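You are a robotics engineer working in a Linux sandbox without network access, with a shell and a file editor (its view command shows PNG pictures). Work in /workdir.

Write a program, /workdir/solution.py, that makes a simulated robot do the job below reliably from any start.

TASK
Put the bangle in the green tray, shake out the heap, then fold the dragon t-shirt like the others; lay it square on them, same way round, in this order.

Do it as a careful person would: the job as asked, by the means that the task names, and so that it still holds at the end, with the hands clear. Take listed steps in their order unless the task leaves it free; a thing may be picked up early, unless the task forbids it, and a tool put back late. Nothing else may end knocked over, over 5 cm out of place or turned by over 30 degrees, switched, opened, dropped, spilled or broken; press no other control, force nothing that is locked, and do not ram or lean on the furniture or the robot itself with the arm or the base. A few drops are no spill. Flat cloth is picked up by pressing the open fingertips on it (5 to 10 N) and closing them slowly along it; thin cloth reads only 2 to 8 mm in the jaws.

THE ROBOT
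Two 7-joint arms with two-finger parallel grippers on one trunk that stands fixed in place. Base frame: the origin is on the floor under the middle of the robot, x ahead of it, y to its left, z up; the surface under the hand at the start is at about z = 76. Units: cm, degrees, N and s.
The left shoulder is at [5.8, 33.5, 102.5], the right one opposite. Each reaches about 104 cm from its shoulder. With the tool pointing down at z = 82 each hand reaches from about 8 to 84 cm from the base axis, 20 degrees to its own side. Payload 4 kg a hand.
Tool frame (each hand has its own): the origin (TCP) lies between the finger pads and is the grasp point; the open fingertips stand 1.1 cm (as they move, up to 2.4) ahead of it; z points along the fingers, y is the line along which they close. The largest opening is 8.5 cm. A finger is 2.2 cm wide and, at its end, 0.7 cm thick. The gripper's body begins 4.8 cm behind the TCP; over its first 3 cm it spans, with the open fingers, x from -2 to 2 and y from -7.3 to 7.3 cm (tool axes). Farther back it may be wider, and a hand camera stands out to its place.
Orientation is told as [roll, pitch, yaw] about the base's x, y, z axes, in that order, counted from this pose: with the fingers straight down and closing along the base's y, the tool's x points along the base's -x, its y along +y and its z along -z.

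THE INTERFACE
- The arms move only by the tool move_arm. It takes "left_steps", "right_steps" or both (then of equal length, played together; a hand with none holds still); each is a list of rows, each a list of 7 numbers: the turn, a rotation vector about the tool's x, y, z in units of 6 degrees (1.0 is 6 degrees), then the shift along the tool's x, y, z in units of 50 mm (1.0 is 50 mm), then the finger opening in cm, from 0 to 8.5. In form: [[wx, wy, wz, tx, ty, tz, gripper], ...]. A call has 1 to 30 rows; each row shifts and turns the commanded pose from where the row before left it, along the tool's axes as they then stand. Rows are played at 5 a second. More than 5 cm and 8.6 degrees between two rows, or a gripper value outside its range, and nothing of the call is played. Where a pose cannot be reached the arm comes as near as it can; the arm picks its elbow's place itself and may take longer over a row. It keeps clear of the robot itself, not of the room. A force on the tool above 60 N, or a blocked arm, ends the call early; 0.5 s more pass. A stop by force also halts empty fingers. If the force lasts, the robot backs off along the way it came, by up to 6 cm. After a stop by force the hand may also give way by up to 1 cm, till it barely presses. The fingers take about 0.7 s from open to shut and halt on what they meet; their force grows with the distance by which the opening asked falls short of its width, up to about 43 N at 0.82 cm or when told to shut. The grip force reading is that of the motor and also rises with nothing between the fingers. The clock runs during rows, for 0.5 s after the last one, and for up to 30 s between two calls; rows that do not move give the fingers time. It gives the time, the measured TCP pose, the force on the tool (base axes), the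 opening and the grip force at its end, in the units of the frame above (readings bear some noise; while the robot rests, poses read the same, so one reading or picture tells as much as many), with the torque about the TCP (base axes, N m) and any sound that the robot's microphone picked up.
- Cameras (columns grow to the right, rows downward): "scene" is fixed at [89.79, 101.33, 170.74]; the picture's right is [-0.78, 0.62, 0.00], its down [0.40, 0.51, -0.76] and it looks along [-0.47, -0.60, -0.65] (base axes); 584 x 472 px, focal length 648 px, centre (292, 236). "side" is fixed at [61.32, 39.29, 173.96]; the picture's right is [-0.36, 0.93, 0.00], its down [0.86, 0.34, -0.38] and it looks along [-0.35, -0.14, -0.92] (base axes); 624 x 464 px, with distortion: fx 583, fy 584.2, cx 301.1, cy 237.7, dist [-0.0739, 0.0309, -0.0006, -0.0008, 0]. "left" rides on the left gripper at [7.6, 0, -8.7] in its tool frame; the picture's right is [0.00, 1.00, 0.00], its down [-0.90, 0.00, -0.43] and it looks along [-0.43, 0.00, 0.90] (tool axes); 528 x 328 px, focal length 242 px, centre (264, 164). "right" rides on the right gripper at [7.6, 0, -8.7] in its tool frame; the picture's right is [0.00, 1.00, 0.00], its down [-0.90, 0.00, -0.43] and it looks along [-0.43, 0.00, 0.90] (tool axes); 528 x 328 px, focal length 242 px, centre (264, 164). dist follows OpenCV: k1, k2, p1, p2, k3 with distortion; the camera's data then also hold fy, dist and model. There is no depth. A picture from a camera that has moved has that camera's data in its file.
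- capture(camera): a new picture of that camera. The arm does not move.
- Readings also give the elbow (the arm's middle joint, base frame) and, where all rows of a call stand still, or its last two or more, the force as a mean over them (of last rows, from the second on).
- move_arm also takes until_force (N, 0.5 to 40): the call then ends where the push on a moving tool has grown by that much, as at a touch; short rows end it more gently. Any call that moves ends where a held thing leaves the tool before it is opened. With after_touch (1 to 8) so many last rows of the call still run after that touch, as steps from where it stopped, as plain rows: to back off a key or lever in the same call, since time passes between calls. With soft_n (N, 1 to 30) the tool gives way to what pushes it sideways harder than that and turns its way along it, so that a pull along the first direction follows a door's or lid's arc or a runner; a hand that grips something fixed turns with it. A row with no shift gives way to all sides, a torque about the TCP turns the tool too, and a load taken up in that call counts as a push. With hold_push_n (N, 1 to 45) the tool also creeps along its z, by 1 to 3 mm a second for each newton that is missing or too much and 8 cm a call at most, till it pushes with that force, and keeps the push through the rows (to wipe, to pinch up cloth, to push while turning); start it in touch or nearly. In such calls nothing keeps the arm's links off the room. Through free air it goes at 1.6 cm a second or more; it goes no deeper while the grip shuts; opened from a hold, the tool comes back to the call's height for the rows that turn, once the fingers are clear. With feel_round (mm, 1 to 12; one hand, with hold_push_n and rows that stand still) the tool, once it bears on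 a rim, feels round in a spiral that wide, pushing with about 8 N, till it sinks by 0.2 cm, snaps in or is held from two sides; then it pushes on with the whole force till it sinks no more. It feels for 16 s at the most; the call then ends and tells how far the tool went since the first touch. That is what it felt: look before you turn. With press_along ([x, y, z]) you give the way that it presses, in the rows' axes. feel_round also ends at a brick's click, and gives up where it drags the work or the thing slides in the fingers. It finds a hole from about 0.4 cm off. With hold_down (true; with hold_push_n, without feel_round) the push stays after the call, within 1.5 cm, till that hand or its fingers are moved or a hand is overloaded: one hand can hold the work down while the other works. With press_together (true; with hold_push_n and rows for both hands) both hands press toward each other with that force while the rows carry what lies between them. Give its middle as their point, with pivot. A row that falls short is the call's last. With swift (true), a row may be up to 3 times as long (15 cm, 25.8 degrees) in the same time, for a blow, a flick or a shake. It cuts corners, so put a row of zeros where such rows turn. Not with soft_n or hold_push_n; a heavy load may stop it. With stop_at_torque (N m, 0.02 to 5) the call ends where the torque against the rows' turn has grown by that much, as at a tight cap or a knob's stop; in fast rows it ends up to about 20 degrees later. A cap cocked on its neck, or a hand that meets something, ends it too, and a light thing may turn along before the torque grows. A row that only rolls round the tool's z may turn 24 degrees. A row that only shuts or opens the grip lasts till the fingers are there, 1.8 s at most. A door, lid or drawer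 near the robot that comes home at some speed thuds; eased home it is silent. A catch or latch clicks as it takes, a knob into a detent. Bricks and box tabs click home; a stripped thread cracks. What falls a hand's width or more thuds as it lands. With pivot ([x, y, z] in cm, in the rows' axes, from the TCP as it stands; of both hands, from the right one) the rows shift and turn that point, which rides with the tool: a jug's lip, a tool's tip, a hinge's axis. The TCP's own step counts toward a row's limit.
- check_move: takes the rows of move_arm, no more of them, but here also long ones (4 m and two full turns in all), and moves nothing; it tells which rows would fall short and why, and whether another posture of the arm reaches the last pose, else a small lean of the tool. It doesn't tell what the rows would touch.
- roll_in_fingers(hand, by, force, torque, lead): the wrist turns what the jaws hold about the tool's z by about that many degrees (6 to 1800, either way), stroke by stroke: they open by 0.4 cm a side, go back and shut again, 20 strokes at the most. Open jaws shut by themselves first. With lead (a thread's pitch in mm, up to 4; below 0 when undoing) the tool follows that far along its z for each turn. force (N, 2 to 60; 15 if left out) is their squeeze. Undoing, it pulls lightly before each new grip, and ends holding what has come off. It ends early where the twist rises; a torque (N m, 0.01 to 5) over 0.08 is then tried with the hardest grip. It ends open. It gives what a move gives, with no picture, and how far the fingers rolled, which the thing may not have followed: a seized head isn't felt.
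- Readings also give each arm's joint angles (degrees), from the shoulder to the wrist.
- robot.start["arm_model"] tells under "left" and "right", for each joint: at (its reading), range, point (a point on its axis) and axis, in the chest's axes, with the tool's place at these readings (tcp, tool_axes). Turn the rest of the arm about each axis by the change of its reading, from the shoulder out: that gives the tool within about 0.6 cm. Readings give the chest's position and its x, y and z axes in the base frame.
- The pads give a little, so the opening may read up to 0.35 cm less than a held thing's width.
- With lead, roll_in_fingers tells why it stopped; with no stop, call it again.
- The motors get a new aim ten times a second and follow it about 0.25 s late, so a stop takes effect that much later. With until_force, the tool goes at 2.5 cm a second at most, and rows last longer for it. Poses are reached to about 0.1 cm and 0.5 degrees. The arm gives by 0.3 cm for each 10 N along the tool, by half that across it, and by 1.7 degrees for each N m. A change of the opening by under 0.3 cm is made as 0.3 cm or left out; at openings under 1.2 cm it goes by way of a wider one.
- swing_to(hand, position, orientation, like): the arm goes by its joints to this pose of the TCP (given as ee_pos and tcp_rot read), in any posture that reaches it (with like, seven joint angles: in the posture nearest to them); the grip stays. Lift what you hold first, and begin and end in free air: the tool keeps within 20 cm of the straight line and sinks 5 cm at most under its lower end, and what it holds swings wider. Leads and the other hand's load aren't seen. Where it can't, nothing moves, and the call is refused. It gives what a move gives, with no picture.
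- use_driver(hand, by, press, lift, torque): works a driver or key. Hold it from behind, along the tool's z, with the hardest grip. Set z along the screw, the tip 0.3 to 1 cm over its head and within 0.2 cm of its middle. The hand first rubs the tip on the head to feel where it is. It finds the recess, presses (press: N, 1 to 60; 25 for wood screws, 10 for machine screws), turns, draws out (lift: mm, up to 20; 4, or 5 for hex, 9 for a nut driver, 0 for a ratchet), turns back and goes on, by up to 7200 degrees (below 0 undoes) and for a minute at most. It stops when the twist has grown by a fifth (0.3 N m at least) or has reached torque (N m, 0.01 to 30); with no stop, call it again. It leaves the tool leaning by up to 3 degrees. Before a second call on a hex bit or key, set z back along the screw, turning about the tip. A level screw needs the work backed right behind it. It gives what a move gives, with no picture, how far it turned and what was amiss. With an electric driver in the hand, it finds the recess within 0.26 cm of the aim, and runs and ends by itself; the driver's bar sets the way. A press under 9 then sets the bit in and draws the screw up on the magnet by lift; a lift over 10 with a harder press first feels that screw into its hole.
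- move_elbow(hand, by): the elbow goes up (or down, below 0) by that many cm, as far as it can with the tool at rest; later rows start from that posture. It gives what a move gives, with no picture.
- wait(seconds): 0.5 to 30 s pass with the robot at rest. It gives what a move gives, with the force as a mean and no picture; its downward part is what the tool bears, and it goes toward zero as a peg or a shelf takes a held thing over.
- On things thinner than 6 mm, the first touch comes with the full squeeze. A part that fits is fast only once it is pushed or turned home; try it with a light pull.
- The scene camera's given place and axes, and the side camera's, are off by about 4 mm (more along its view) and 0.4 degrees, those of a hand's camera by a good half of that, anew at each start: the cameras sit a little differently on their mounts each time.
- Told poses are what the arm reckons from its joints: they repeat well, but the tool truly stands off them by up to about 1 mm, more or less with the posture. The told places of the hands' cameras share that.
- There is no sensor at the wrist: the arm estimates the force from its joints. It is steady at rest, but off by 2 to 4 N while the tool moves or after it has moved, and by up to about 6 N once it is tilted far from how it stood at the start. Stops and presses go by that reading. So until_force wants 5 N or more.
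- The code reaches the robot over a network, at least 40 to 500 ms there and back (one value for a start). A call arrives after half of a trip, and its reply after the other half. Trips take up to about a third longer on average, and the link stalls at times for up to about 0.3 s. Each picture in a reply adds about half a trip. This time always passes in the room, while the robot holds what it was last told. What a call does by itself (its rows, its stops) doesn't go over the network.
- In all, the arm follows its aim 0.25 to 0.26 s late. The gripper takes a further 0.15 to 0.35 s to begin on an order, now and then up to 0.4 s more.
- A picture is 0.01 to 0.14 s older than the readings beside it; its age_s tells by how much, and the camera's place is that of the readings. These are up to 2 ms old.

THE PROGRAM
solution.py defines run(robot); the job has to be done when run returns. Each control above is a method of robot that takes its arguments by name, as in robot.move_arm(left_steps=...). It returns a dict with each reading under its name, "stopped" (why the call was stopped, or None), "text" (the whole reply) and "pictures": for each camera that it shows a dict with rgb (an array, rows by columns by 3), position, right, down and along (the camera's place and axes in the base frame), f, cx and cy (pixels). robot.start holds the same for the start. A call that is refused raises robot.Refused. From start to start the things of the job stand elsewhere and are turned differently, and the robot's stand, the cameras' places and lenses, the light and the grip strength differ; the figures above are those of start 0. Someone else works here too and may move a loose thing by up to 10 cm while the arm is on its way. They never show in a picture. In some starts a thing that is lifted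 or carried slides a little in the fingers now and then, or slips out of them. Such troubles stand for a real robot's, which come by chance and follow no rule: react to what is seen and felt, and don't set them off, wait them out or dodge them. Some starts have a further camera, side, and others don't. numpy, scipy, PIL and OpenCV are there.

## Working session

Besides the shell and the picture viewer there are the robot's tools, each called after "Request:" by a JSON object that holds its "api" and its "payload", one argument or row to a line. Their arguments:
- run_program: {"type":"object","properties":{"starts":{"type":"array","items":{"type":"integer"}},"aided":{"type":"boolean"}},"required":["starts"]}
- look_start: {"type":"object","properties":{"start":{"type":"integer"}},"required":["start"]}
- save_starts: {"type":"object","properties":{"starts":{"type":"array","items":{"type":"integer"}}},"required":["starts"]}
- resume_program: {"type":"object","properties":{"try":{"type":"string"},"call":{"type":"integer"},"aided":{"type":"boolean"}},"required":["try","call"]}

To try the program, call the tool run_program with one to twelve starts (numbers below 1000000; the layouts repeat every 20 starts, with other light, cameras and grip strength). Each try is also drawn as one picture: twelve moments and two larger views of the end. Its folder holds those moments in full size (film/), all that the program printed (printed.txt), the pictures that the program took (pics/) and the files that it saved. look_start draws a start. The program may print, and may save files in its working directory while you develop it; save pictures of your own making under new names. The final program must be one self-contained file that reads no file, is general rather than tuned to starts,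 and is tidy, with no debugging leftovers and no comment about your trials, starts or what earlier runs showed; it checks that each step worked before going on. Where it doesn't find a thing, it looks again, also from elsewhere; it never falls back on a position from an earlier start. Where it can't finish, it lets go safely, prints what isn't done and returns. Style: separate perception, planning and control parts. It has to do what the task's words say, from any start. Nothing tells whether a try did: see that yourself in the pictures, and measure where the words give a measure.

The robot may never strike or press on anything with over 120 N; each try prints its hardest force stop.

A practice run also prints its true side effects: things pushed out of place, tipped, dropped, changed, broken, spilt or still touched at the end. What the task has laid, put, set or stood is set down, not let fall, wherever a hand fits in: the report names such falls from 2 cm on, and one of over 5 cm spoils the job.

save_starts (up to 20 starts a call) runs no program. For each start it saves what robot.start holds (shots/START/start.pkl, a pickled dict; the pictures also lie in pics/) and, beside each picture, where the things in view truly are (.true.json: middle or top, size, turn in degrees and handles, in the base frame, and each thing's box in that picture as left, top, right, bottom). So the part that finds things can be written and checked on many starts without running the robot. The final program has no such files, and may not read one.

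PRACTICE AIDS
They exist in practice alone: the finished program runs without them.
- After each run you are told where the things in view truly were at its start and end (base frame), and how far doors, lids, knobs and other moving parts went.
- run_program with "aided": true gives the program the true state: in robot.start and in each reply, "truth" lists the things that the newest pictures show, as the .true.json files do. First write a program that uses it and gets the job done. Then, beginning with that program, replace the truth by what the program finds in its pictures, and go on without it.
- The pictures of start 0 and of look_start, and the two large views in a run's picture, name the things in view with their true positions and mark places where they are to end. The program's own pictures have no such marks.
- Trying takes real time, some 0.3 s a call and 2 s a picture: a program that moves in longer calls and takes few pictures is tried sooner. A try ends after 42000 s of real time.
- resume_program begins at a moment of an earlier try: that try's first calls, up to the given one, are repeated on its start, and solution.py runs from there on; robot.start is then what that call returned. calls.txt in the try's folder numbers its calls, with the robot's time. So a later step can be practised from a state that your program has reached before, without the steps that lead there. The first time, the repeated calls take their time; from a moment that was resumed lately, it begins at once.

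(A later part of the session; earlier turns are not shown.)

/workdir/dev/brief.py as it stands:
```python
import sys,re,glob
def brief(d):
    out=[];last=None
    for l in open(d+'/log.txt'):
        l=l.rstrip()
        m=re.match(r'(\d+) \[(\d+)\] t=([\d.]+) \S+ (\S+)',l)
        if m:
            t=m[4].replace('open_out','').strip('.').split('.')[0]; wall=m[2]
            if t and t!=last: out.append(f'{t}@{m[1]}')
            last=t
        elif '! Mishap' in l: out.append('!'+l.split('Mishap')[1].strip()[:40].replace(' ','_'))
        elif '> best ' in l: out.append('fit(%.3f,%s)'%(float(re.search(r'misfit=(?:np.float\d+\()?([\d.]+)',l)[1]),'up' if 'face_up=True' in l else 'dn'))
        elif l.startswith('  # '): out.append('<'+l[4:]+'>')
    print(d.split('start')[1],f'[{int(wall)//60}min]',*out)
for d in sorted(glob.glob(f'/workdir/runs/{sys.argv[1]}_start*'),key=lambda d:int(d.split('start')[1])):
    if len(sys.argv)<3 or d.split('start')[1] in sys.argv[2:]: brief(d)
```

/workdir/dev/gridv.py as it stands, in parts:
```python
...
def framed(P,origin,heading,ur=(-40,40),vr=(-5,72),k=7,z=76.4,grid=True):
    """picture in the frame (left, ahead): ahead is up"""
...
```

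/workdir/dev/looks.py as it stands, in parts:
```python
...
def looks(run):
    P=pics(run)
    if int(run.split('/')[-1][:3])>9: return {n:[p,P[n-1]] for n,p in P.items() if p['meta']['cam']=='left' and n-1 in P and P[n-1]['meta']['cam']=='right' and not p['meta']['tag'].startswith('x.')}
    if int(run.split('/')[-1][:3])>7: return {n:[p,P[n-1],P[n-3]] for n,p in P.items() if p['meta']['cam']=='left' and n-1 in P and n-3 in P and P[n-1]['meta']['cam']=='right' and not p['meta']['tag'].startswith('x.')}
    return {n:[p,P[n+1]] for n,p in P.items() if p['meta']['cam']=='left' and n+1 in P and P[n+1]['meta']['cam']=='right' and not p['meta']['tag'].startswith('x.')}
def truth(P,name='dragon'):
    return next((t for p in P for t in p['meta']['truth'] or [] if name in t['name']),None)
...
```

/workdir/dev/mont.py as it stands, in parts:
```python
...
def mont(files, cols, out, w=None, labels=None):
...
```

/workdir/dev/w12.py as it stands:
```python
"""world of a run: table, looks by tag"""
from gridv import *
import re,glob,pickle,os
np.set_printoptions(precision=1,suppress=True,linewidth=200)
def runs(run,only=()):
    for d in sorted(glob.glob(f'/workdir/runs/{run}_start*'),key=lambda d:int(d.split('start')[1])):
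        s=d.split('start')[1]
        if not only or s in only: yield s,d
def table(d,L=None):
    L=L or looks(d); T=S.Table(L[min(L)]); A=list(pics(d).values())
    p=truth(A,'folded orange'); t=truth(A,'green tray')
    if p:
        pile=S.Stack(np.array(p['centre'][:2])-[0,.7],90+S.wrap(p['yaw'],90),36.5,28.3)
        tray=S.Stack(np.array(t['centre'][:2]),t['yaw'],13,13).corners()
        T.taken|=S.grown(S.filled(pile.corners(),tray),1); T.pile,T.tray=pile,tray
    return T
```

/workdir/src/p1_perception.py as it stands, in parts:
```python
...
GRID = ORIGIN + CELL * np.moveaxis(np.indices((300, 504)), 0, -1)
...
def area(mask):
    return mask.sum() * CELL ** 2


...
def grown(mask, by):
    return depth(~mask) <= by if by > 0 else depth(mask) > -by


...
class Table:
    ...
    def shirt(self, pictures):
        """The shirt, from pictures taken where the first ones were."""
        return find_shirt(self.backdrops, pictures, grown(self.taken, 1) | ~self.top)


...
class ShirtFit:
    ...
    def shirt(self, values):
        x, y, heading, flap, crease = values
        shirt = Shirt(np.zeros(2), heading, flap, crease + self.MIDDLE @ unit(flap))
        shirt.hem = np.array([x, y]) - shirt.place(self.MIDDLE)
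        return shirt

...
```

Request:
{"api": "run_program", "payload": {
  "starts": [81,82,85,87,88,89,91,92,93,96,97,98],
  "aided": true
}}

```text
start 81: the program ran to its end; ended at 581 s after 212 calls; force stops 0; side effects: none; picture: runs/019_start81/film.png
truly, at the start (base frame, cm): bangle middle [39.7, 31.4, 77.1], turned -147.0 degrees; bangle tray top [42.3, 47.5, 76.5], turned -78.0 degrees; dragon t-shirt middle [44.7, -1.3, 80.3], its own corners (two of the hem, then the upper outer ends) [[51.8, -10.5, 76.2], [49.4, -4.5, 76.1], [54.8, 7.0, 77.1], [52.4, -1.7, 76.1]], the middle of its top edge [42.1, 5.9, 78.3], 13% lying open; green tray middle [42.3, 47.5, 77.2], turned -78.0 degrees
truly, at the end (base frame, cm): bangle middle [42.0, 47.3, 77.6], turned -150.0 degrees; bangle tray top [42.3, 47.5, 76.5], turned -78.0 degrees; dragon t-shirt middle [39.6, -49.2, 81.3], its own corners (two of the hem, then the upper outer ends) [[38.9, -38.2, 80.8], [41.3, -35.8, 80.9], [38.0, -47.0, 81.1], [33.8, -47.4, 83.0]], the middle of its top edge [39.6, -30.3, 80.1], 29% lying open; green tray middle [42.3, 47.5, 77.2], turned -78.0 degrees; folded orange t-shirt middle [39.5, -46.9, 78.9], turned 2.0 degrees; folded green t-shirt middle [39.6, -46.1, 76.9], turned 1.0 degrees
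truly, parts that move: laptop lid turns from 0 (shut) to 125 (open) degrees: 110.1 at the start, 110.1 to 110.1 on the way, 110.1 at the end; lint roller's sticky roll turns from 0 (shut) to 360 (open) degrees: 0 at the start, 0 to 0 on the way, 0 at the end

start 82: the program ran to its end; ended at 664 s after 271 calls; force stops 0; side effects: none; picture: runs/019_start82/film.png
truly, at the start (base frame, cm): bangle middle [48.6, 28.4, 77.1], turned 141.0 degrees; bangle tray top [52.2, 44.7, 76.5], turned -118.0 degrees; dragon t-shirt middle [53.8, 0.7, 80.3], its own corners (two of the hem, then the upper outer ends) [[43.0, -3.5, 76.2], [49.4, -2.9, 76.1], [58.9, -11.4, 77.1], [51.2, -6.6, 76.1]], the middle of its top edge [61.5, 1.1, 78.3], 13% lying open; green tray middle [52.2, 44.7, 77.2], turned -118.0 degrees
truly, at the end (base frame, cm): bangle middle [51.8, 44.8, 77.6], turned 146.0 degrees; bangle tray top [52.2, 44.7, 76.5], turned -118.0 degrees; dragon t-shirt middle [50.6, -45.7, 81.4], its own corners (two of the hem, then the upper outer ends) [[50.0, -34.0, 80.8], [52.1, -31.9, 81.9], [60.9, -36.9, 82.3], [50.4, -47.0, 81.5]], the middle of its top edge [47.1, -27.8, 80.1], 27% lying open; green tray middle [52.2, 44.7, 77.2], turned -118.0 degrees; folded orange t-shirt middle [50.3, -43.7, 78.9], turned 5.0 degrees; folded green t-shirt middle [50.0, -42.9, 76.9], turned 4.0 degrees
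truly, parts that move: laptop lid turns from 0 (shut) to 125 (open) degrees: 110.1 at the start, 110.1 to 110.1 on the way, 110.1 at the end

start 85: the program ran to its end; ended at 362 s after 154 calls; force stops 0; side effects: none; picture: runs/019_start85/film.png
truly, at the start (base frame, cm): bangle middle [43.1, 33.0, 77.1], turned -71.0 degrees; bangle tray top [39.9, 52.0, 76.5], turned -75.0 degrees; dragon t-shirt middle [48.8, 5.5, 80.3], its own corners (two of the hem, then the upper outer ends) [[38.5, 0.1, 76.2], [44.8, 1.4, 76.1], [55.2, -5.9, 77.1], [47.0, -2.0, 76.1]], the middle of its top edge [56.3, 6.9, 78.3], 13% lying open; green tray middle [39.9, 52.0, 77.2], turned -75.0 degrees
truly, at the end (base frame, cm): bangle middle [39.7, 52.4, 77.6], turned -72.0 degrees; bangle tray top [39.9, 52.1, 76.5], turned -75.0 degrees; dragon t-shirt middle [45.2, -39.1, 81.4], its own corners (two of the hem, then the upper outer ends) [[45.3, -27.1, 81.0], [50.4, -24.5, 80.9], [54.3, -37.4, 81.4], [36.2, -35.2, 80.8]], the middle of its top edge [47.0, -20.9, 80.1], 28% lying open; green tray middle [39.9, 52.1, 77.2], turned -75.0 degrees; folded orange t-shirt middle [44.4, -37.2, 78.9], turned -1.0 degrees; folded green t-shirt middle [44.9, -36.2, 76.9], turned -2.0 degrees
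truly, parts that move: laptop lid turns from 0 (shut) to 125 (open) degrees: 110.1 at the start, 110.1 to 110.1 on the way, 110.1 at the end

start 87: the program ran to its end; ended at 366 s after 156 calls; force stops 0; side effects: none; picture: runs/019_start87/film.png
truly, at the start (base frame, cm): bangle middle [53.5, 35.2, 77.1], turned 133.0 degrees; bangle tray top [55.8, 50.3, 76.5], turned -114.0 degrees; dragon t-shirt middle [60.1, 8.6, 80.3], its own corners (two of the hem, then the upper outer ends) [[69.6, 2.0, 76.2], [65.6, 7.0, 76.1], [67.3, 19.6, 77.1], [67.6, 10.6, 76.1]], the middle of its top edge [55.4, 14.7, 78.3], 13% lying open; green tray middle [55.8, 50.3, 77.2], turned -114.0 degrees
truly, at the end (base frame, cm): bangle middle [55.3, 50.7, 77.6], turned 134.0 degrees; bangle tray top [55.8, 50.3, 76.5], turned -114.0 degrees; dragon t-shirt middle [55.2, -36.2, 81.2], its own corners (two of the hem, then the upper outer ends) [[53.4, -25.0, 81.6], [55.4, -23.7, 80.8], [64.6, -25.1, 81.3], [51.5, -35.3, 82.2]], the middle of its top edge [53.7, -16.8, 80.1], 29% lying open; green tray middle [55.8, 50.3, 77.2], turned -114.0 degrees; folded orange t-shirt middle [54.7, -35.0, 78.9], turned 2.0 degrees; folded green t-shirt middle [54.8, -34.2, 76.9], turned 1.0 degrees
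truly, parts that move: laptop lid turns from 0 (shut) to 125 (open) degrees: 110.1 at the start, 110.1 to 110.1 on the way, 110.1 at the end

start 88: the program ran to its end; ended at 822 s after 306 calls; force stops 0; side effects: none; picture: runs/019_start88/film.png
truly, at the start (base frame, cm): bangle middle [58.9, 44.7, 77.1], turned -161.0 degrees; bangle tray top [55.6, 68.0, 76.5], turned -99.0 degrees; dragon t-shirt middle [58.7, 15.4, 80.3], its own corners (two of the hem, then the upper outer ends) [[49.0, 9.0, 76.2], [55.2, 10.9, 76.1], [66.2, 4.6, 77.1], [57.7, 7.8, 76.1]], the middle of its top edge [66.1, 17.5, 78.3], 13% lying open; green tray middle [55.6, 68.0, 77.2], turned -99.0 degrees
truly, at the end (base frame, cm): bangle middle [54.9, 68.1, 77.6], turned -166.0 degrees; bangle tray top [55.6, 68.0, 76.5], turned -99.0 degrees; dragon t-shirt middle [55.4, -30.1, 81.4], its own corners (two of the hem, then the upper outer ends) [[54.6, -16.2, 81.1], [62.9, -15.5, 80.3], [63.0, -18.5, 81.3], [47.8, -30.7, 81.3]], the middle of its top edge [52.1, -12.3, 80.1], 28% lying open; green tray middle [55.6, 68.0, 77.2], turned -99.0 degrees; folded orange t-shirt middle [54.7, -29.1, 78.9], turned 3.0 degrees; folded green t-shirt middle [54.7, -28.3, 76.9], turned 2.0 degrees
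truly, parts that move: laptop lid turns from 0 (shut) to 125 (open) degrees: 110.1 at the start, 110.1 to 110.1 on the way, 110.1 at the end

start 89: the program ran to its end; ended at 1219 s after 457 calls; force stops 0; side effects: none; picture: runs/019_start89/film.png
truly, at the start (base frame, cm): bangle middle [45.5, 31.7, 77.1], turned -83.0 degrees; bangle tray top [40.7, 48.7, 76.5], turned -106.0 degrees; dragon t-shirt middle [50.4, 6.3, 80.3], its own corners (two of the hem, then the upper outer ends) [[44.2, 16.0, 76.2], [46.0, 9.9, 76.1], [39.6, -1.0, 77.1], [42.8, 7.4, 76.1]], the middle of its top edge [52.4, -1.2, 78.3], 13% lying open; green tray middle [40.7, 48.7, 77.2], turned -106.0 degrees
truly, at the end (base frame, cm): bangle middle [40.3, 49.0, 77.6], turned -86.0 degrees; bangle tray top [40.7, 48.7, 76.5], turned -106.0 degrees; dragon t-shirt middle [44.3, -41.6, 81.4], its own corners (two of the hem, then the upper outer ends) [[39.1, -32.6, 81.1], [47.2, -29.4, 80.9], [43.4, -39.0, 80.4], [33.4, -37.5, 82.2]], the middle of its top edge [44.8, -20.9, 79.3], 30% lying open; folded orange t-shirt middle [44.8, -40.3, 78.9], turned 1.0 degrees; folded green t-shirt middle [44.9, -39.5, 76.9], turned 0.0 degrees
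truly, parts that move: laptop lid turns from 0 (shut) to 125 (open) degrees: 110.1 at the start, 110.1 to 110.1 on the way, 110.1 at the end
cut

start 91: the program ran to its end; ended at 476 s after 179 calls; force stops 0; side effects: none; picture: runs/019_start91/film.png
truly, at the start (base frame, cm): bangle middle [42.7, 30.5, 77.1], turned 54.0 degrees; bangle tray top [39.7, 57.3, 76.5], turned -76.0 degrees; dragon t-shirt middle [44.6, 5.1, 80.1], its own corners (two of the hem, then the upper outer ends) [[49.5, 18.4, 76.2], [46.4, 4.9, 76.1], [37.3, 13.9, 76.3], [52.7, 11.7, 76.1]], the middle of its top edge [43.2, -8.8, 76.9], 13% lying open; green tray middle [39.7, 57.3, 77.2], turned -76.0 degrees
truly, at the end (base frame, cm): bangle middle [39.6, 56.7, 77.6], turned 58.0 degrees; bangle tray top [39.7, 57.3, 76.5], turned -76.0 degrees; dragon t-shirt middle [73.0, 28.6, 77.0], its own corners (two of the hem, then the upper outer ends) [[86.6, -10.9, 76.9], [60.4, 2.5, 77.4], [56.1, 57.1, 76.6], [56.6, 21.3, 76.3]], the middle of its top edge [72.7, 55.8, 76.2], 44% lying open; laptop middle [72.3, -40.4, 76.8], turned -78.0 degrees; folded orange t-shirt middle [39.8, -40.3, 78.9], turned 1.0 degrees; folded green t-shirt middle [40.0, -39.5, 76.9], turned 0.0 degrees; laptop lid middle [86.8, -37.2, 88.0], turned to 110.1 degrees (shut 0.0, open 125.0)
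truly, parts that move: laptop lid turns from 0 (shut) to 125 (open) degrees: 110.1 at the start, 110.1 to 110.1 on the way, 110.1 at the end
Not done: the t-shirt does not lie neatly folded on the pile (9.0 is not a number from 0 to 8.5).

start 92: the program ran to its end; ended at 384 s after 166 calls; force stops 0; side effects: none; picture: runs/019_start92/film.png
truly, at the start (base frame, cm): bangle middle [55.9, 40.8, 77.1], turned -77.0 degrees; bangle tray top [54.0, 60.3, 76.5], turned -76.0 degrees; dragon t-shirt middle [59.7, 15.2, 80.1], its own corners (two of the hem, then the upper outer ends) [[70.4, 24.6, 76.2], [61.2, 14.3, 76.1], [57.5, 26.5, 76.3], [70.0, 17.1, 76.1]], the middle of its top edge [51.7, 3.7, 76.9], 13% lying open; green tray middle [54.0, 60.3, 77.2], turned -76.0 degrees
truly, at the end (base frame, cm): bangle middle [53.9, 60.0, 77.6], turned -78.0 degrees; bangle tray top [54.0, 60.3, 76.5], turned -76.0 degrees; dragon t-shirt middle [54.4, -30.7, 81.4], its own corners (two of the hem, then the upper outer ends) [[49.4, -18.3, 80.9], [62.9, -17.5, 81.7], [63.4, -22.0, 83.3], [52.1, -26.2, 80.5]], the middle of its top edge [53.0, -12.1, 80.0], 29% lying open; green tray middle [54.0, 60.3, 77.2], turned -76.0 degrees; folded orange t-shirt middle [54.8, -30.4, 78.9], turned 1.0 degrees; folded green t-shirt middle [55.0, -29.5, 76.9], turned 0.0 degrees
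truly, parts that move: laptop lid turns from 0 (shut) to 125 (open) degrees: 110.1 at the start, 110.1 to 110.1 on the way, 110.1 at the end

start 93: the program ran to its end; ended at 157 s after 75 calls; force stops 0; side effects: none; picture: runs/019_start93/film.png
truly, at the start (base frame, cm): bangle middle [52.5, 37.5, 77.1], turned -148.0 degrees; bangle tray top [54.4, 57.7, 76.5], turned -90.0 degrees; dragon t-shirt middle [61.3, 9.5, 80.3], its own corners (two of the hem, then the upper outer ends) [[71.4, 15.2, 76.2], [65.1, 13.7, 76.1], [54.5, 20.7, 77.1], [62.8, 17.1, 76.1]], the middle of its top edge [53.7, 8.0, 78.3], 13% lying open; green tray middle [54.4, 57.7, 77.2], turned -90.0 degrees
truly, at the end (base frame, cm): bangle middle [54.7, 58.1, 77.6], turned -147.0 degrees; bangle tray top [54.4, 57.8, 76.5], turned -90.0 degrees; dragon t-shirt middle [78.5, 41.0, 78.3], its own corners (two of the hem, then the upper outer ends) [[72.8, 45.1, 79.3], [70.6, 34.6, 79.5], [66.3, 30.9, 76.1], [83.3, 27.4, 79.7]], the middle of its top edge [77.9, 30.3, 76.6], 27% lying open; folded orange t-shirt middle [54.8, -35.3, 78.9], turned 1.0 degrees; folded green t-shirt middle [55.0, -34.5, 76.9], turned 0.0 degrees; green tray middle [54.4, 57.8, 77.2], turned -90.0 degrees
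Not done: the t-shirt does not lie neatly folded on the pile (9.0 is not a number from 0 to 8.5).

start 96: the program ran to its end; ended at 613 s after 232 calls; force stops 0; side effects: none; picture: runs/019_start96/film.png
truly, at the start (base frame, cm): bangle middle [37.0, 31.1, 77.1], turned 31.0 degrees; bangle tray top [37.0, 46.6, 76.5], turned -91.0 degrees; dragon t-shirt middle [44.9, -0.4, 80.1], its own corners (two of the hem, then the upper outer ends) [[32.3, 6.3, 76.2], [45.2, 1.4, 76.1], [35.1, -6.4, 76.3], [39.4, 8.5, 76.1]], the middle of its top edge [58.5, -3.7, 76.9], 13% lying open; green tray middle [37.0, 46.6, 77.2], turned -91.0 degrees
truly, at the end (base frame, cm): bangle middle [36.7, 46.7, 77.6], turned 28.0 degrees; bangle tray top [37.0, 46.6, 76.5], turned -91.0 degrees; dragon t-shirt middle [40.4, -47.2, 81.3], its own corners (two of the hem, then the upper outer ends) [[37.4, -35.1, 80.9], [47.6, -34.0, 81.1], [49.9, -38.7, 82.0], [34.2, -45.7, 83.0]], the middle of its top edge [41.1, -29.1, 80.1], 29% lying open; green tray middle [37.0, 46.6, 77.2], turned -91.0 degrees; folded orange t-shirt middle [39.8, -45.3, 78.9], turned 1.0 degrees; folded green t-shirt middle [39.9, -44.5, 76.9], turned 0.0 degrees
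truly, parts that move: laptop lid turns from 0 (shut) to 125 (open) degrees: 110.1 at the start, 110.1 to 110.1 on the way, 110.1 at the end; lint roller's sticky roll turns from 0 (shut) to 360 (open) degrees: 0 at the start, 0 to 0 on the way, 0 at the end

start 97: the program ran to its end; ended at 422 s after 171 calls; force stops 0; side effects: none; picture: runs/019_start97/film.png
truly, at the start (base frame, cm): bangle middle [54.8, 28.9, 77.1], turned 83.0 degrees; bangle tray top [51.3, 48.0, 76.5], turned -79.0 degrees; dragon t-shirt middle [60.0, 0.4, 80.1], its own corners (two of the hem, then the upper outer ends) [[74.1, -1.5, 76.2], [60.3, -1.4, 76.1], [67.1, 9.4, 76.3], [68.2, -6.1, 76.1]], the middle of its top edge [46.1, -1.2, 76.9], 13% lying open; green tray middle [51.3, 48.0, 77.2], turned -79.0 degrees
truly, at the end (base frame, cm): bangle middle [51.0, 47.4, 77.6], turned 80.0 degrees; bangle tray top [51.3, 48.0, 76.5], turned -79.0 degrees; dragon t-shirt middle [54.8, -46.4, 81.4], its own corners (two of the hem, then the upper outer ends) [[53.0, -34.4, 80.9], [55.3, -35.5, 80.5], [59.9, -41.4, 82.4], [47.0, -41.8, 81.5]], the middle of its top edge [56.4, -27.4, 80.1], 27% lying open; green tray middle [51.3, 48.0, 77.2], turned -79.0 degrees; folded orange t-shirt middle [54.8, -45.3, 78.9], turned 1.0 degrees; folded green t-shirt middle [54.9, -44.5, 76.9], turned 0.0 degrees
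truly, parts that move: laptop lid turns from 0 (shut) to 125 (open) degrees: 110.1 at the start, 110.1 to 110.1 on the way, 110.1 at the end

start 98: the program ran to its end; ended at 1140 s after 410 calls; force stops 0; side effects: none; picture: runs/019_start98/film.png
truly, at the start (base frame, cm): bangle middle [58.4, 25.7, 77.1], turned 75.0 degrees; bangle tray top [50.1, 43.4, 76.5], turned -77.0 degrees; dragon t-shirt middle [59.0, -5.9, 80.3], its own corners (two of the hem, then the upper outer ends) [[59.7, -17.5, 76.2], [61.1, -11.2, 76.1], [72.0, -4.7, 77.1], [65.2, -10.6, 76.1]], the middle of its top edge [60.9, 1.5, 78.3], 13% lying open; green tray middle [50.1, 43.4, 77.2], turned -77.0 degrees
truly, at the end (base frame, cm): bangle middle [50.0, 43.4, 77.6], turned 76.0 degrees; bangle tray top [50.1, 43.4, 76.5], turned -77.0 degrees; dragon t-shirt middle [69.7, 2.0, 76.5], its own corners (two of the hem, then the upper outer ends) [[48.7, 36.3, 76.4], [83.5, 34.4, 76.6], [89.3, -20.3, 77.0], [38.3, -9.2, 76.1]], the middle of its top edge [69.4, -27.5, 76.5], 86% lying open
truly, parts that move: laptop lid turns from 0 (shut) to 125 (open) degrees: 110.1 at the start, 110.1 to 110.1 on the way, 110.1 at the end
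cut
```

```bash
cd /workdir/dev && python3 brief.py 019 | cut -c1-900; CLEAN=1 python3 t_onpile.py 019 4
```

```text
81 [135min] get_ready@1 put_bangle_away@3 survey@27 take_heap@36 shake_out@38 fit(0.205,dn) take_heap@68 shake_out@72 fit(0.059,up) take_end@101 spread@105 swing@121 fit(0.057,dn) lay_by_side@124 fit(0.061,up) lay_by_side@136 fit(0.029,dn) fold_sides@147 fold_across@168 stack_up@185 check_tray@203
82 [154min] get_ready@1 put_bangle_away@3 survey@25 take_heap@33 shake_out@35 fit(0.047,up) lay_by_side@64 swing@73 fit(0.052,dn) fold_sides@76 fold_across@101 stack_up@118 fit(0.128,dn) lay_by_side@158 !the_fingers_hold_nothing carry_on@164 fit(0.049,dn) lay_by_side@184 fit(0.081,up) lay_by_side@195 fit(0.039,dn) fold_sides@206 fold_across@227 stack_up@244 check_tray@262
85 [89min] get_ready@1 put_bangle_away@3 survey@27 take_heap@36 shake_out@38 fit(0.057,dn) lay_by_side@67 fit(0.064,up) lay_by_side@78 fit(0.030,dn) fold_sides@89 fold_across@110 stack_up@127 check_tray@145
87 [93min] get_ready@1 put_bangle_away@3 survey@27 take_heap@35 shake_out@37 fit(0.052,dn) lay_by_side@66 fit(0.046,up) lay_by_side@77 fit(0.034,dn) fold_sides@88 fold_across@110 stack_up@127 check_tray@145
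88 [181min] get_ready@1 put_bangle_away@3 survey@27 take_heap@35 shake_out@37 take_heap@67 shake_out@71 fit(0.144,dn) lay_by_side@101 fit(0.061,up) lay_by_side@112 fit(0.055,dn) fold_sides@123 fold_across@140 stack_up@157 fit(0.047,up) lay_by_side@210 fit(0.052,dn) lay_by_side@221 fit(0.073,up) lay_by_side@232 fit(0.068,dn) fold_sides@243 fold_across@260 stack_up@277 check_tray@297
89 [260min] get_ready@1 put_bangle_away@3 survey@25 take_heap@34 shake_out@36 fit(0.037,dn) lay_by_side@65 fit(0.044,up) lay_by_side@76 swing@85 fit(0.029,dn) fold_sides@88 fold_across@109 stack_up@126 swing@163 fit(0.081,dn) lay_by_side@166 fit(0.183,up) take_heap@177 shake_out@181 fit(0.058,dn) take_end@210 spread@214 swing@230 take_heap@233 shake_out@237 fit(0.081,up) take_end@267 spread@271 swing@287 fit(0.034,dn) lay_by_side@290 swing@300 fit(0.071,up) lay_by_side@303 fit(0.058,dn) fold_sides@314 fold_across@335 stack_up@352 fit(0.091,up) lay_by_side@391 fit(0.081,dn) fold_sides@402 fold_across@423 stack_up@440
91 [111min] get_ready@1 put_bangle_away@3 survey@25 take_heap@34 shake_out@36 swing@63 fit(0.202,dn) take_heap@66 shake_out@70 fit(0.040,dn) lay_by_side@99 fit(0.073,up) lay_by_side@110 fit(0.031,dn) fold_sides@121 !the_strip_is_not_neat put_down@142 fit(0.138,dn) take_end@146 spread@150 fit(0.324,dn) take_heap@169 put_down@178
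92 [97min] get_ready@1 put_bangle_away@3 survey@27 take_heap@35 shake_out@37 fit(0.057,dn) take_end@66 spread@70 fit(0.051,up) lay_by_side@88 fit(0.037,dn) fold_sides@99 fold_across@120 stack_up@137 check_tray@157
93 [20min] get_ready@1 put_bangle_away@3 survey@25 take_heap@33 shake_out@35 !stopped_in_row_5_(left_hand):_the_held_t carry_on@50 take_heap@54 shake_out@58 put_down@74
96 [146min] get_ready@1 put_bangle_away@3 survey@25 take_heap@34 shake_out@36 fit(0.039,dn) take_end@65 spread@69 take_heap@88 shake_out@92 fit(0.085,dn) take_end@121 spread@125 fit(0.043,dn) lay_by_side@145 fit(0.072,up) lay_by_side@156 fit(0.031,dn) fold_sides@167 fold_across@188 stack_up@205 check_tray@223
97 [106min] get_ready@1 put_bangle_away@3 survey@27 take_heap@35 shake_out@37 fit(0.037,dn) take_end@66 spread@70 fit(0.049,dn) lay_by_side@88 swing@97 fit(0.065,up) lay_by_side@100 fit(0.033,dn) fold_sides@111 fold_across@127 stack_up@144 check_tray@162
98 [243min] get_ready@1 put_bangle_away@3 survey@25 take_heap@33 shake_out@35 fit(0.141,up) take_heap@65 shake_out@69 fit(0.116,dn) take_heap@99 shake_out@103 fit(0.055,dn) take_heap@132 shake_out@136 swing@163 take_heap@166 shake_out@170 !stopped_in_row_14_(left_hand):_the_held_ carry_on@171 take_heap@175 shake_out@177 fit(0.064,up) lay_by_side@206 swing@215 fit(0.084,dn) lay_by_side@218 fit(0.075,up) lay_by_side@229 fit(0.037,dn) lay_by_side@240 fit(0.098,up) take_heap@252 shake_out@256 fit(0.040,dn) lay_by_side@285 swing@295 fit(0.035,up) lay_by_side@298 fit(0.034,dn) fold_sides@309 fold_across@330 stack_up@347 swing@397 fit(0.063,up) lay_by_side@400
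81 202 pile 36.2 x 28.2 length 1.4 width 1.0 sides 0.3 collar -0.8 print -1.1 ridges 0.9 place 0.6 -> 0.92 dragged 0.6 0.92
82 261 pile 36.2 x 28.2 length 1.5 width -0.7 sides 0.6 collar 1.5 print -1.7 ridges 1.2 place 0.6 -> 0.97 dragged 0.0 0.97
85 144 pile 36.3 x 28.5 length 0.3 width 1.3 sides 0.6 collar -1.2 print -1.0 ridges 0.6 place 1.6 -> 0.72 dragged 0.5 0.72
87 144 pile 36.5 x 28.5 length 1.2 width 0.8 sides 0.8 collar 0.0 print -1.9 ridges 1.7 place 0.8 -> 0.81 dragged 0.0 0.81
88 176 pile 35.8 x 28.2 length 0.6 width 2.1 sides 0.7 collar 3.5 print -1.0 ridges 1.0 place 1.7 -> 1.4 dragged 0.0 1.4
88 296 pile 35.8 x 28.2 length 0.1 width 1.4 sides 0.9 collar 2.5 print -1.0 ridges 0.9 place 1.4 -> 1.0 dragged 0.0 1.0
89 457 pile 36.0 x 28.2 length 1.9 width 1.4 sides 0.4 collar 0.8 print -2.2 ridges 1.2 place 1.5 -> 1.26 dragged 0.0 1.26
92 156 pile 35.8 x 28.5 length -0.5 width 1.0 sides 0.3 collar -1.0 print 0.9 ridges 1.3 place 1.3 -> 0.61 dragged 0.0 0.61
96 222 pile 36.0 x 28.0 length 1.1 width 1.1 sides 0.4 collar -1.5 print -2.8 ridges 0.6 place 0.6 -> 0.94 dragged 0.3 0.94
97 161 pile 36.0 x 28.2 length 1.0 width -0.7 sides 0.5 collar -1.8 print -2.6 ridges 1.3 place 1.1 -> 0.88 dragged 0.0 0.88
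98 365 pile 36.2 x 28.1 length 1.1 width 2.3 sides 1.3 collar -2.5 print -3.4 ridges 0.6 place 1.5 -> 1.17 dragged 1.4 1.17
```

View /workdir/tmp/m.png

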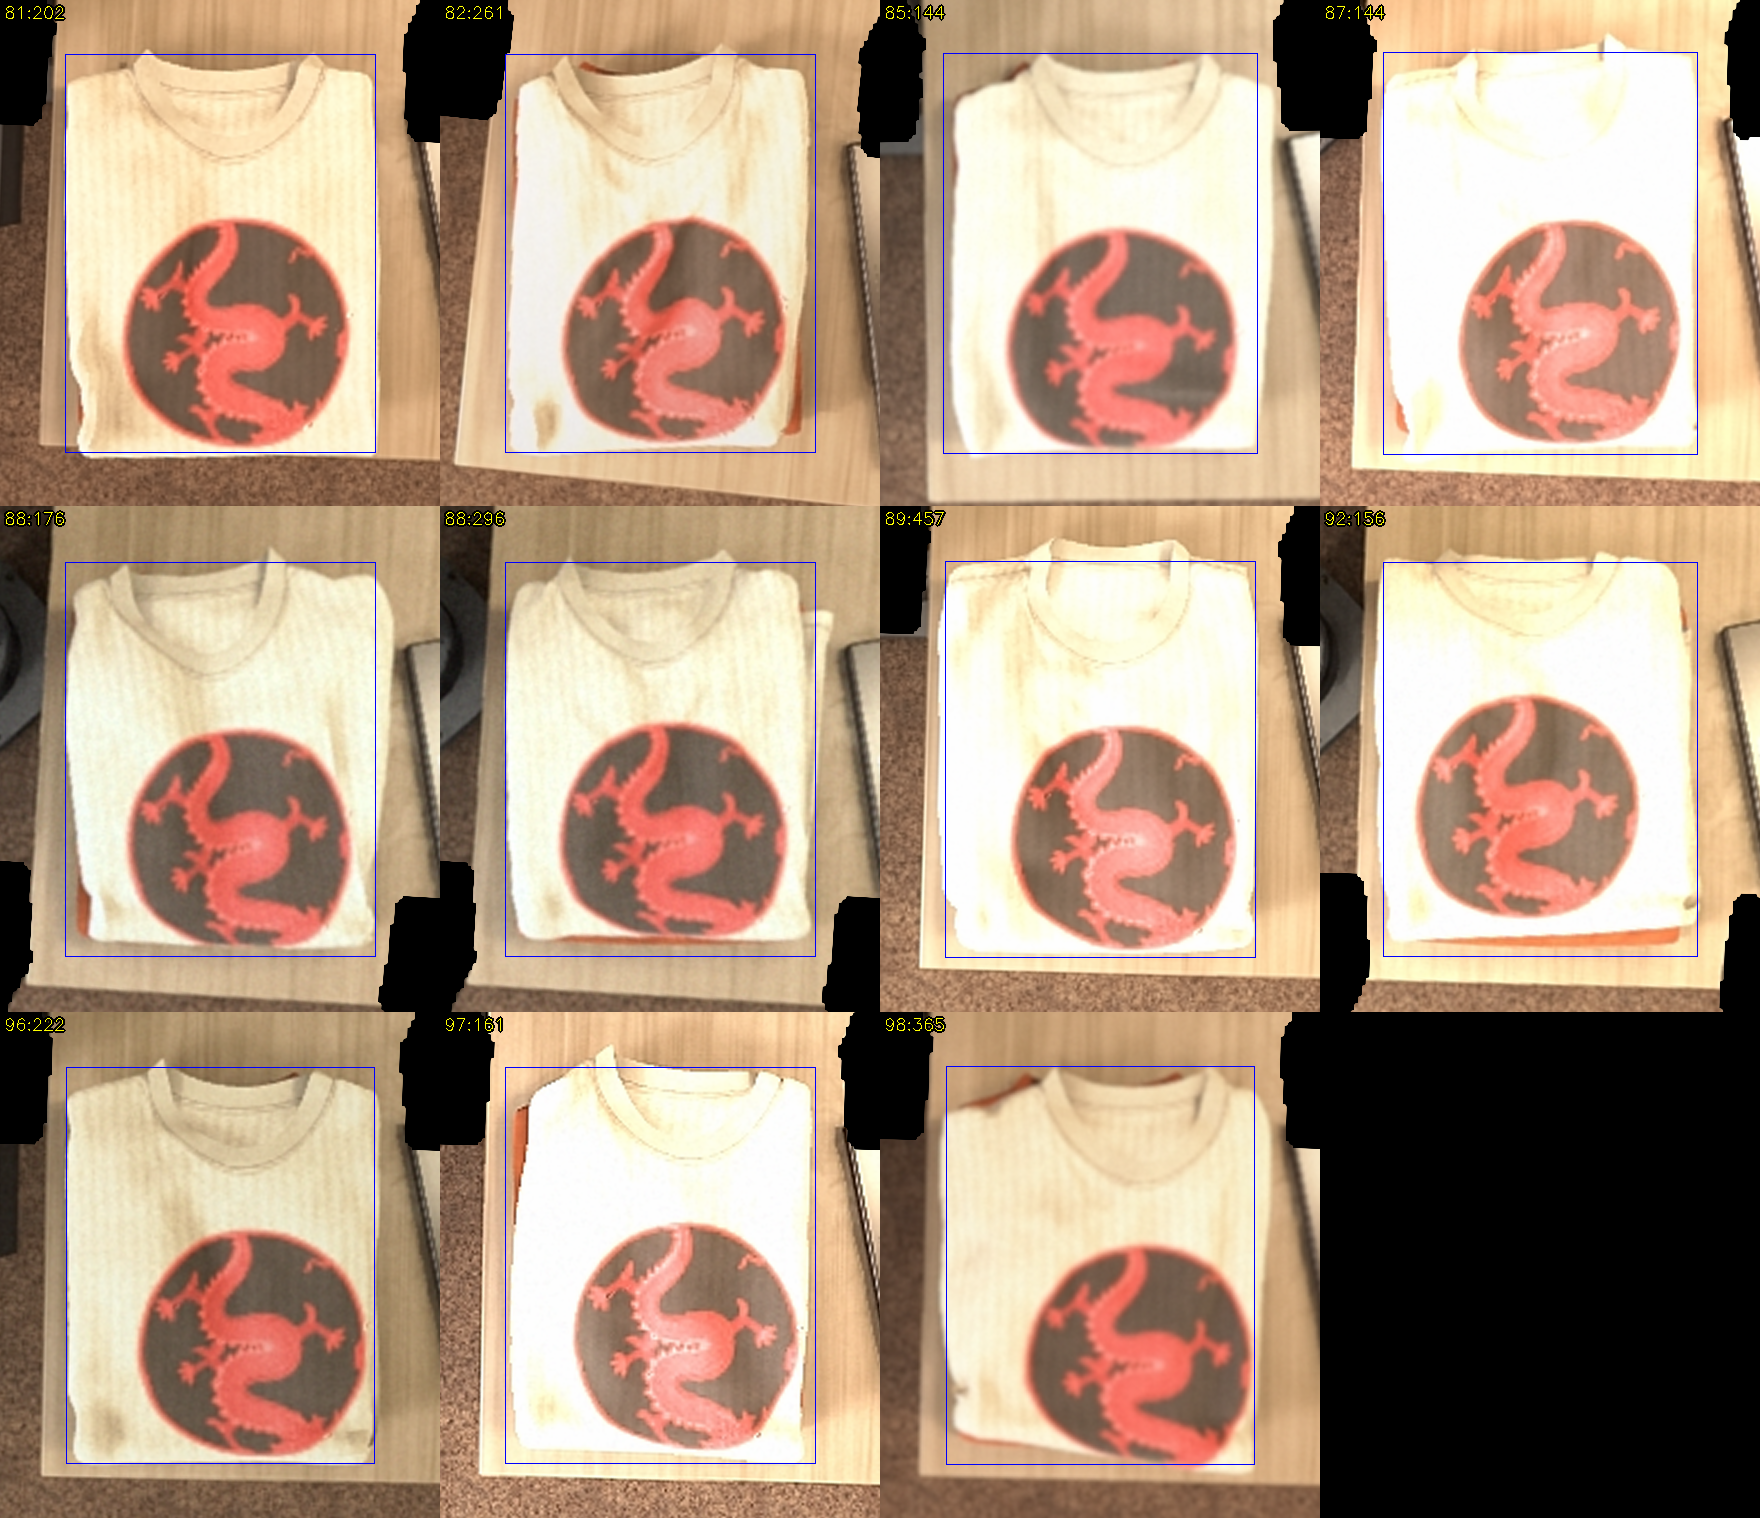

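```bash
cd /workdir/dev && cat stages.py | head -30; python3 stages.py 019 9
```

```text
"""stages.py RUN COLS starts : flat, far fold, strip, packet on table, packet on pile"""
from w12 import *
ims=[];lab=[]; K=float(os.environ.get('K',4.6))
for s,d in runs(sys.argv[1],sys.argv[3:]):
    L=looks(d); A=pics(d); tag=lambda n:L[n][0]['meta']['tag']
    for n3 in [n for n in L if tag(n)=='stack_up']:
        n1,n2=[n for n in L if n<n3 and tag(n).startswith('fold_sides')][-2:]; n0=max(n for n in L if n<n1 and tag(n)=='open_out'); row=[]
        t=truth(L[n0]); o=np.mean(t['own_corners'][:2],0)[:2]; hd=S.bearing(np.array(t['neck'][:2])-o)
        row+=[framed(L[n],o,hd,ur,(-4,70),K,grid=False)[0] for n,ur in((n0,(-37,30)),(n1,(-35,19)),(n2,(-18,19)))]
        t=truth(L[n3]); a=framed(L[n3],t['centre'][:2],87,(-20,20),(-20,26),K*.8,78,False)[0]
        p=next((p for n,p in A.items() if n3+2<n<n3+25 and p['meta']['tag']=='stack_up' and p['meta']['cam']=='right'),None)
        b=framed([p],truth([p])['centre'][:2],90,(-20,20),(-20,26),K*.8,82,False)[0] if p else 0*a
        c=np.vstack([a,b]); row.append(cv2.resize(c,(c.shape[1],row[0].shape[0])))
        ims.append(np.hstack(row)); lab.append(f'{s}:{n0}')
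mont(ims,int(sys.argv[2]),'/workdir/tmp/m.png',ims[0].shape[1],lab)
```

View /workdir/tmp/m.png

```text
read_image /workdir/tmp/m.png failed: ret.returncode=1, ret.stderr=b'convert: the picture is 7893x682 pixels; each side may be at most 4096\n'
```

```bash
cd /workdir/dev && python3 stages.py 019 2 82 88 89 98; grep -h "> flaws" ../runs/019_start8[29]/log.txt
```

```text
  > flaws {'length': -1.4, 'width': 8.7, 'sides': 1.5, 'collar': 0.2, 'print': -5.8, 'ridges': -2.1, 'place': 46.3}
  > flaws {'length': -4.0, 'width': -0.2, 'sides': 1.8, 'collar': 1.5, 'print': -3.1, 'ridges': -1.0, 'place': 45.0}
  > flaws {'length': 1.5, 'width': -0.7, 'sides': 0.6, 'collar': 1.5, 'print': -1.7, 'ridges': 1.2, 'place': 0.6}
  > flaws {'length': 1.5, 'width': -0.7, 'sides': 0.6, 'collar': 1.5, 'print': -1.7, 'ridges': 1.2, 'place': 0.6}
  > flaws {'length': 5.0, 'width': 12.0, 'sides': 2.8, 'collar': 4.2, 'print': 3.9, 'ridges': 0.7, 'place': 40.9}
  > flaws {'length': -1.5, 'width': 9.3, 'sides': 2.9, 'collar': -4.8, 'print': -8.9, 'ridges': 1.9, 'place': 46.1}
  > flaws {'length': 0.3, 'width': -0.6, 'sides': 0.7, 'collar': 1.5, 'print': -1.5, 'ridges': 1.3, 'place': 43.1}
  > flaws {'length': 1.9, 'width': 1.4, 'sides': 0.4, 'collar': 0.8, 'print': -2.2, 'ridges': 1.2, 'place': 1.5}
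  > flaws {'length': 1.9, 'width': 1.4, 'sides': 0.4, 'collar': 0.8, 'print': -2.2, 'ridges': 1.2, 'place': 1.5}
```

View /workdir/tmp/m.png

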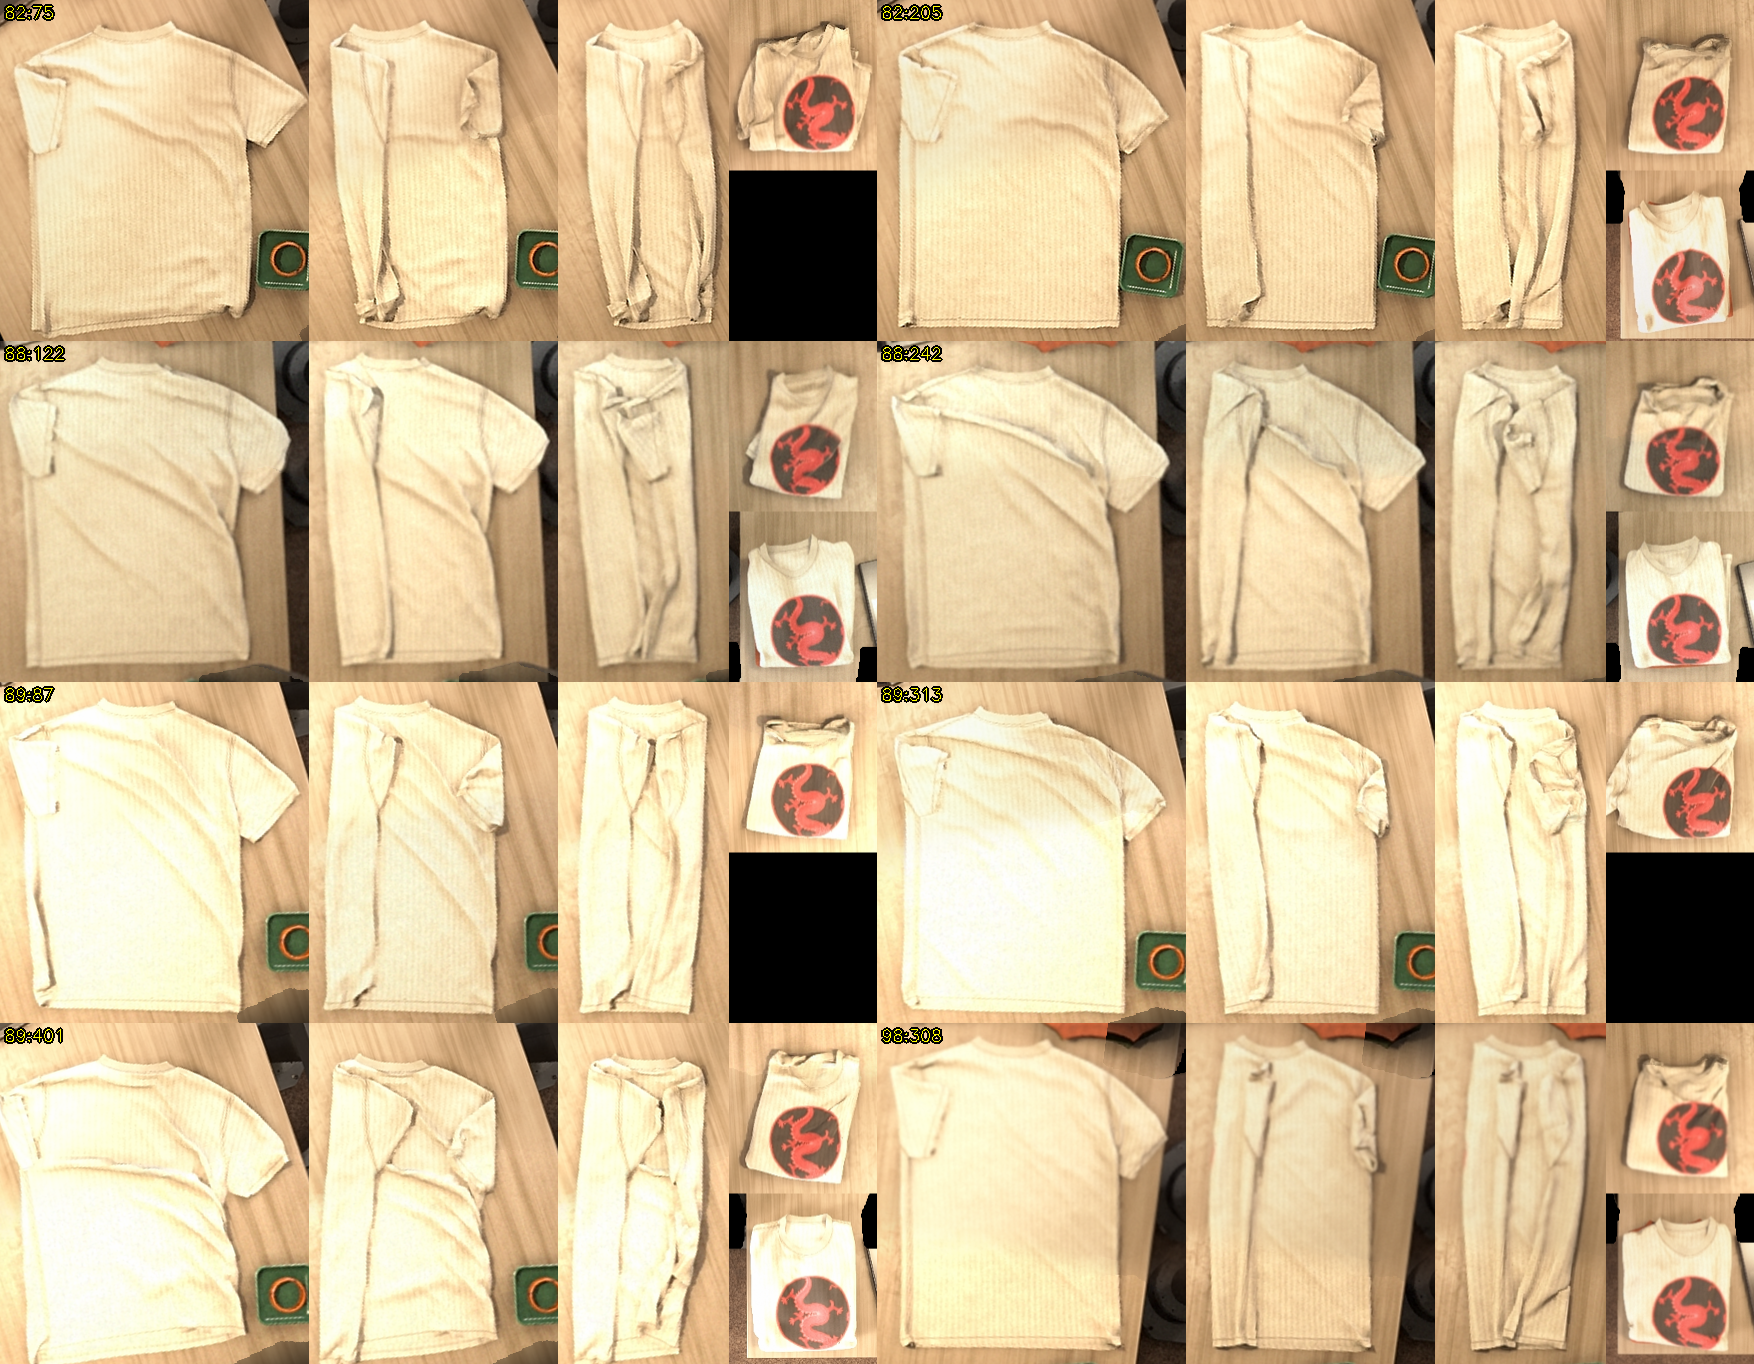

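```bash
cd /workdir/dev && cat > t_mask.py <<'E'
"""t_mask.py RUN COLS start[:from:to] : looks with the mask's outline"""
from w12 import *
ims=[];lab=[];K=float(os.environ.get('K',2.6))
for a in sys.argv[3:]:
    s,*r=a.split(':'); d=f'/workdir/runs/{sys.argv[1]}_start{s}'; L=looks(d); T=table(d,L); o=np.array([66.,20])
    for n in L:
        if r and not int(r[0])<=n<=int(r[-1]) or n==min(L): continue
        g=T.shirt(L[n]); im,to=framed(L[n],o,90,(-46,44),(-56,58),K,76.4,False)
        loc=lambda c:tuple(map(int,to((o[0]-c[0],c[1]-o[1]))))
        for c in S.GRID[g.cloth&~S.grown(g.cloth,-.34)][::2]: cv2.circle(im,loc(c),0,(0,0,255),-1)
        t=truth(L[n])
        if t:
            for c,col in zip(t['own_corners']+[t['neck']],((255,0,0),(0,0,255),(0,140,255),(255,200,0),(255,0,255))): cv2.circle(im,loc(c),3,col,-1)
        ims.append(im); lab.append(f'{s}:{n} '+L[n][0]['meta']['tag'].split('.')[-1][:6]+f' A{S.area(g.cloth):.0f}')
mont(ims,int(sys.argv[2]),'/workdir/tmp/m.png',None,lab)
E
python3 t_mask.py 019 8 89:120:392 91:120:180 93
```

```text
(no output)
```

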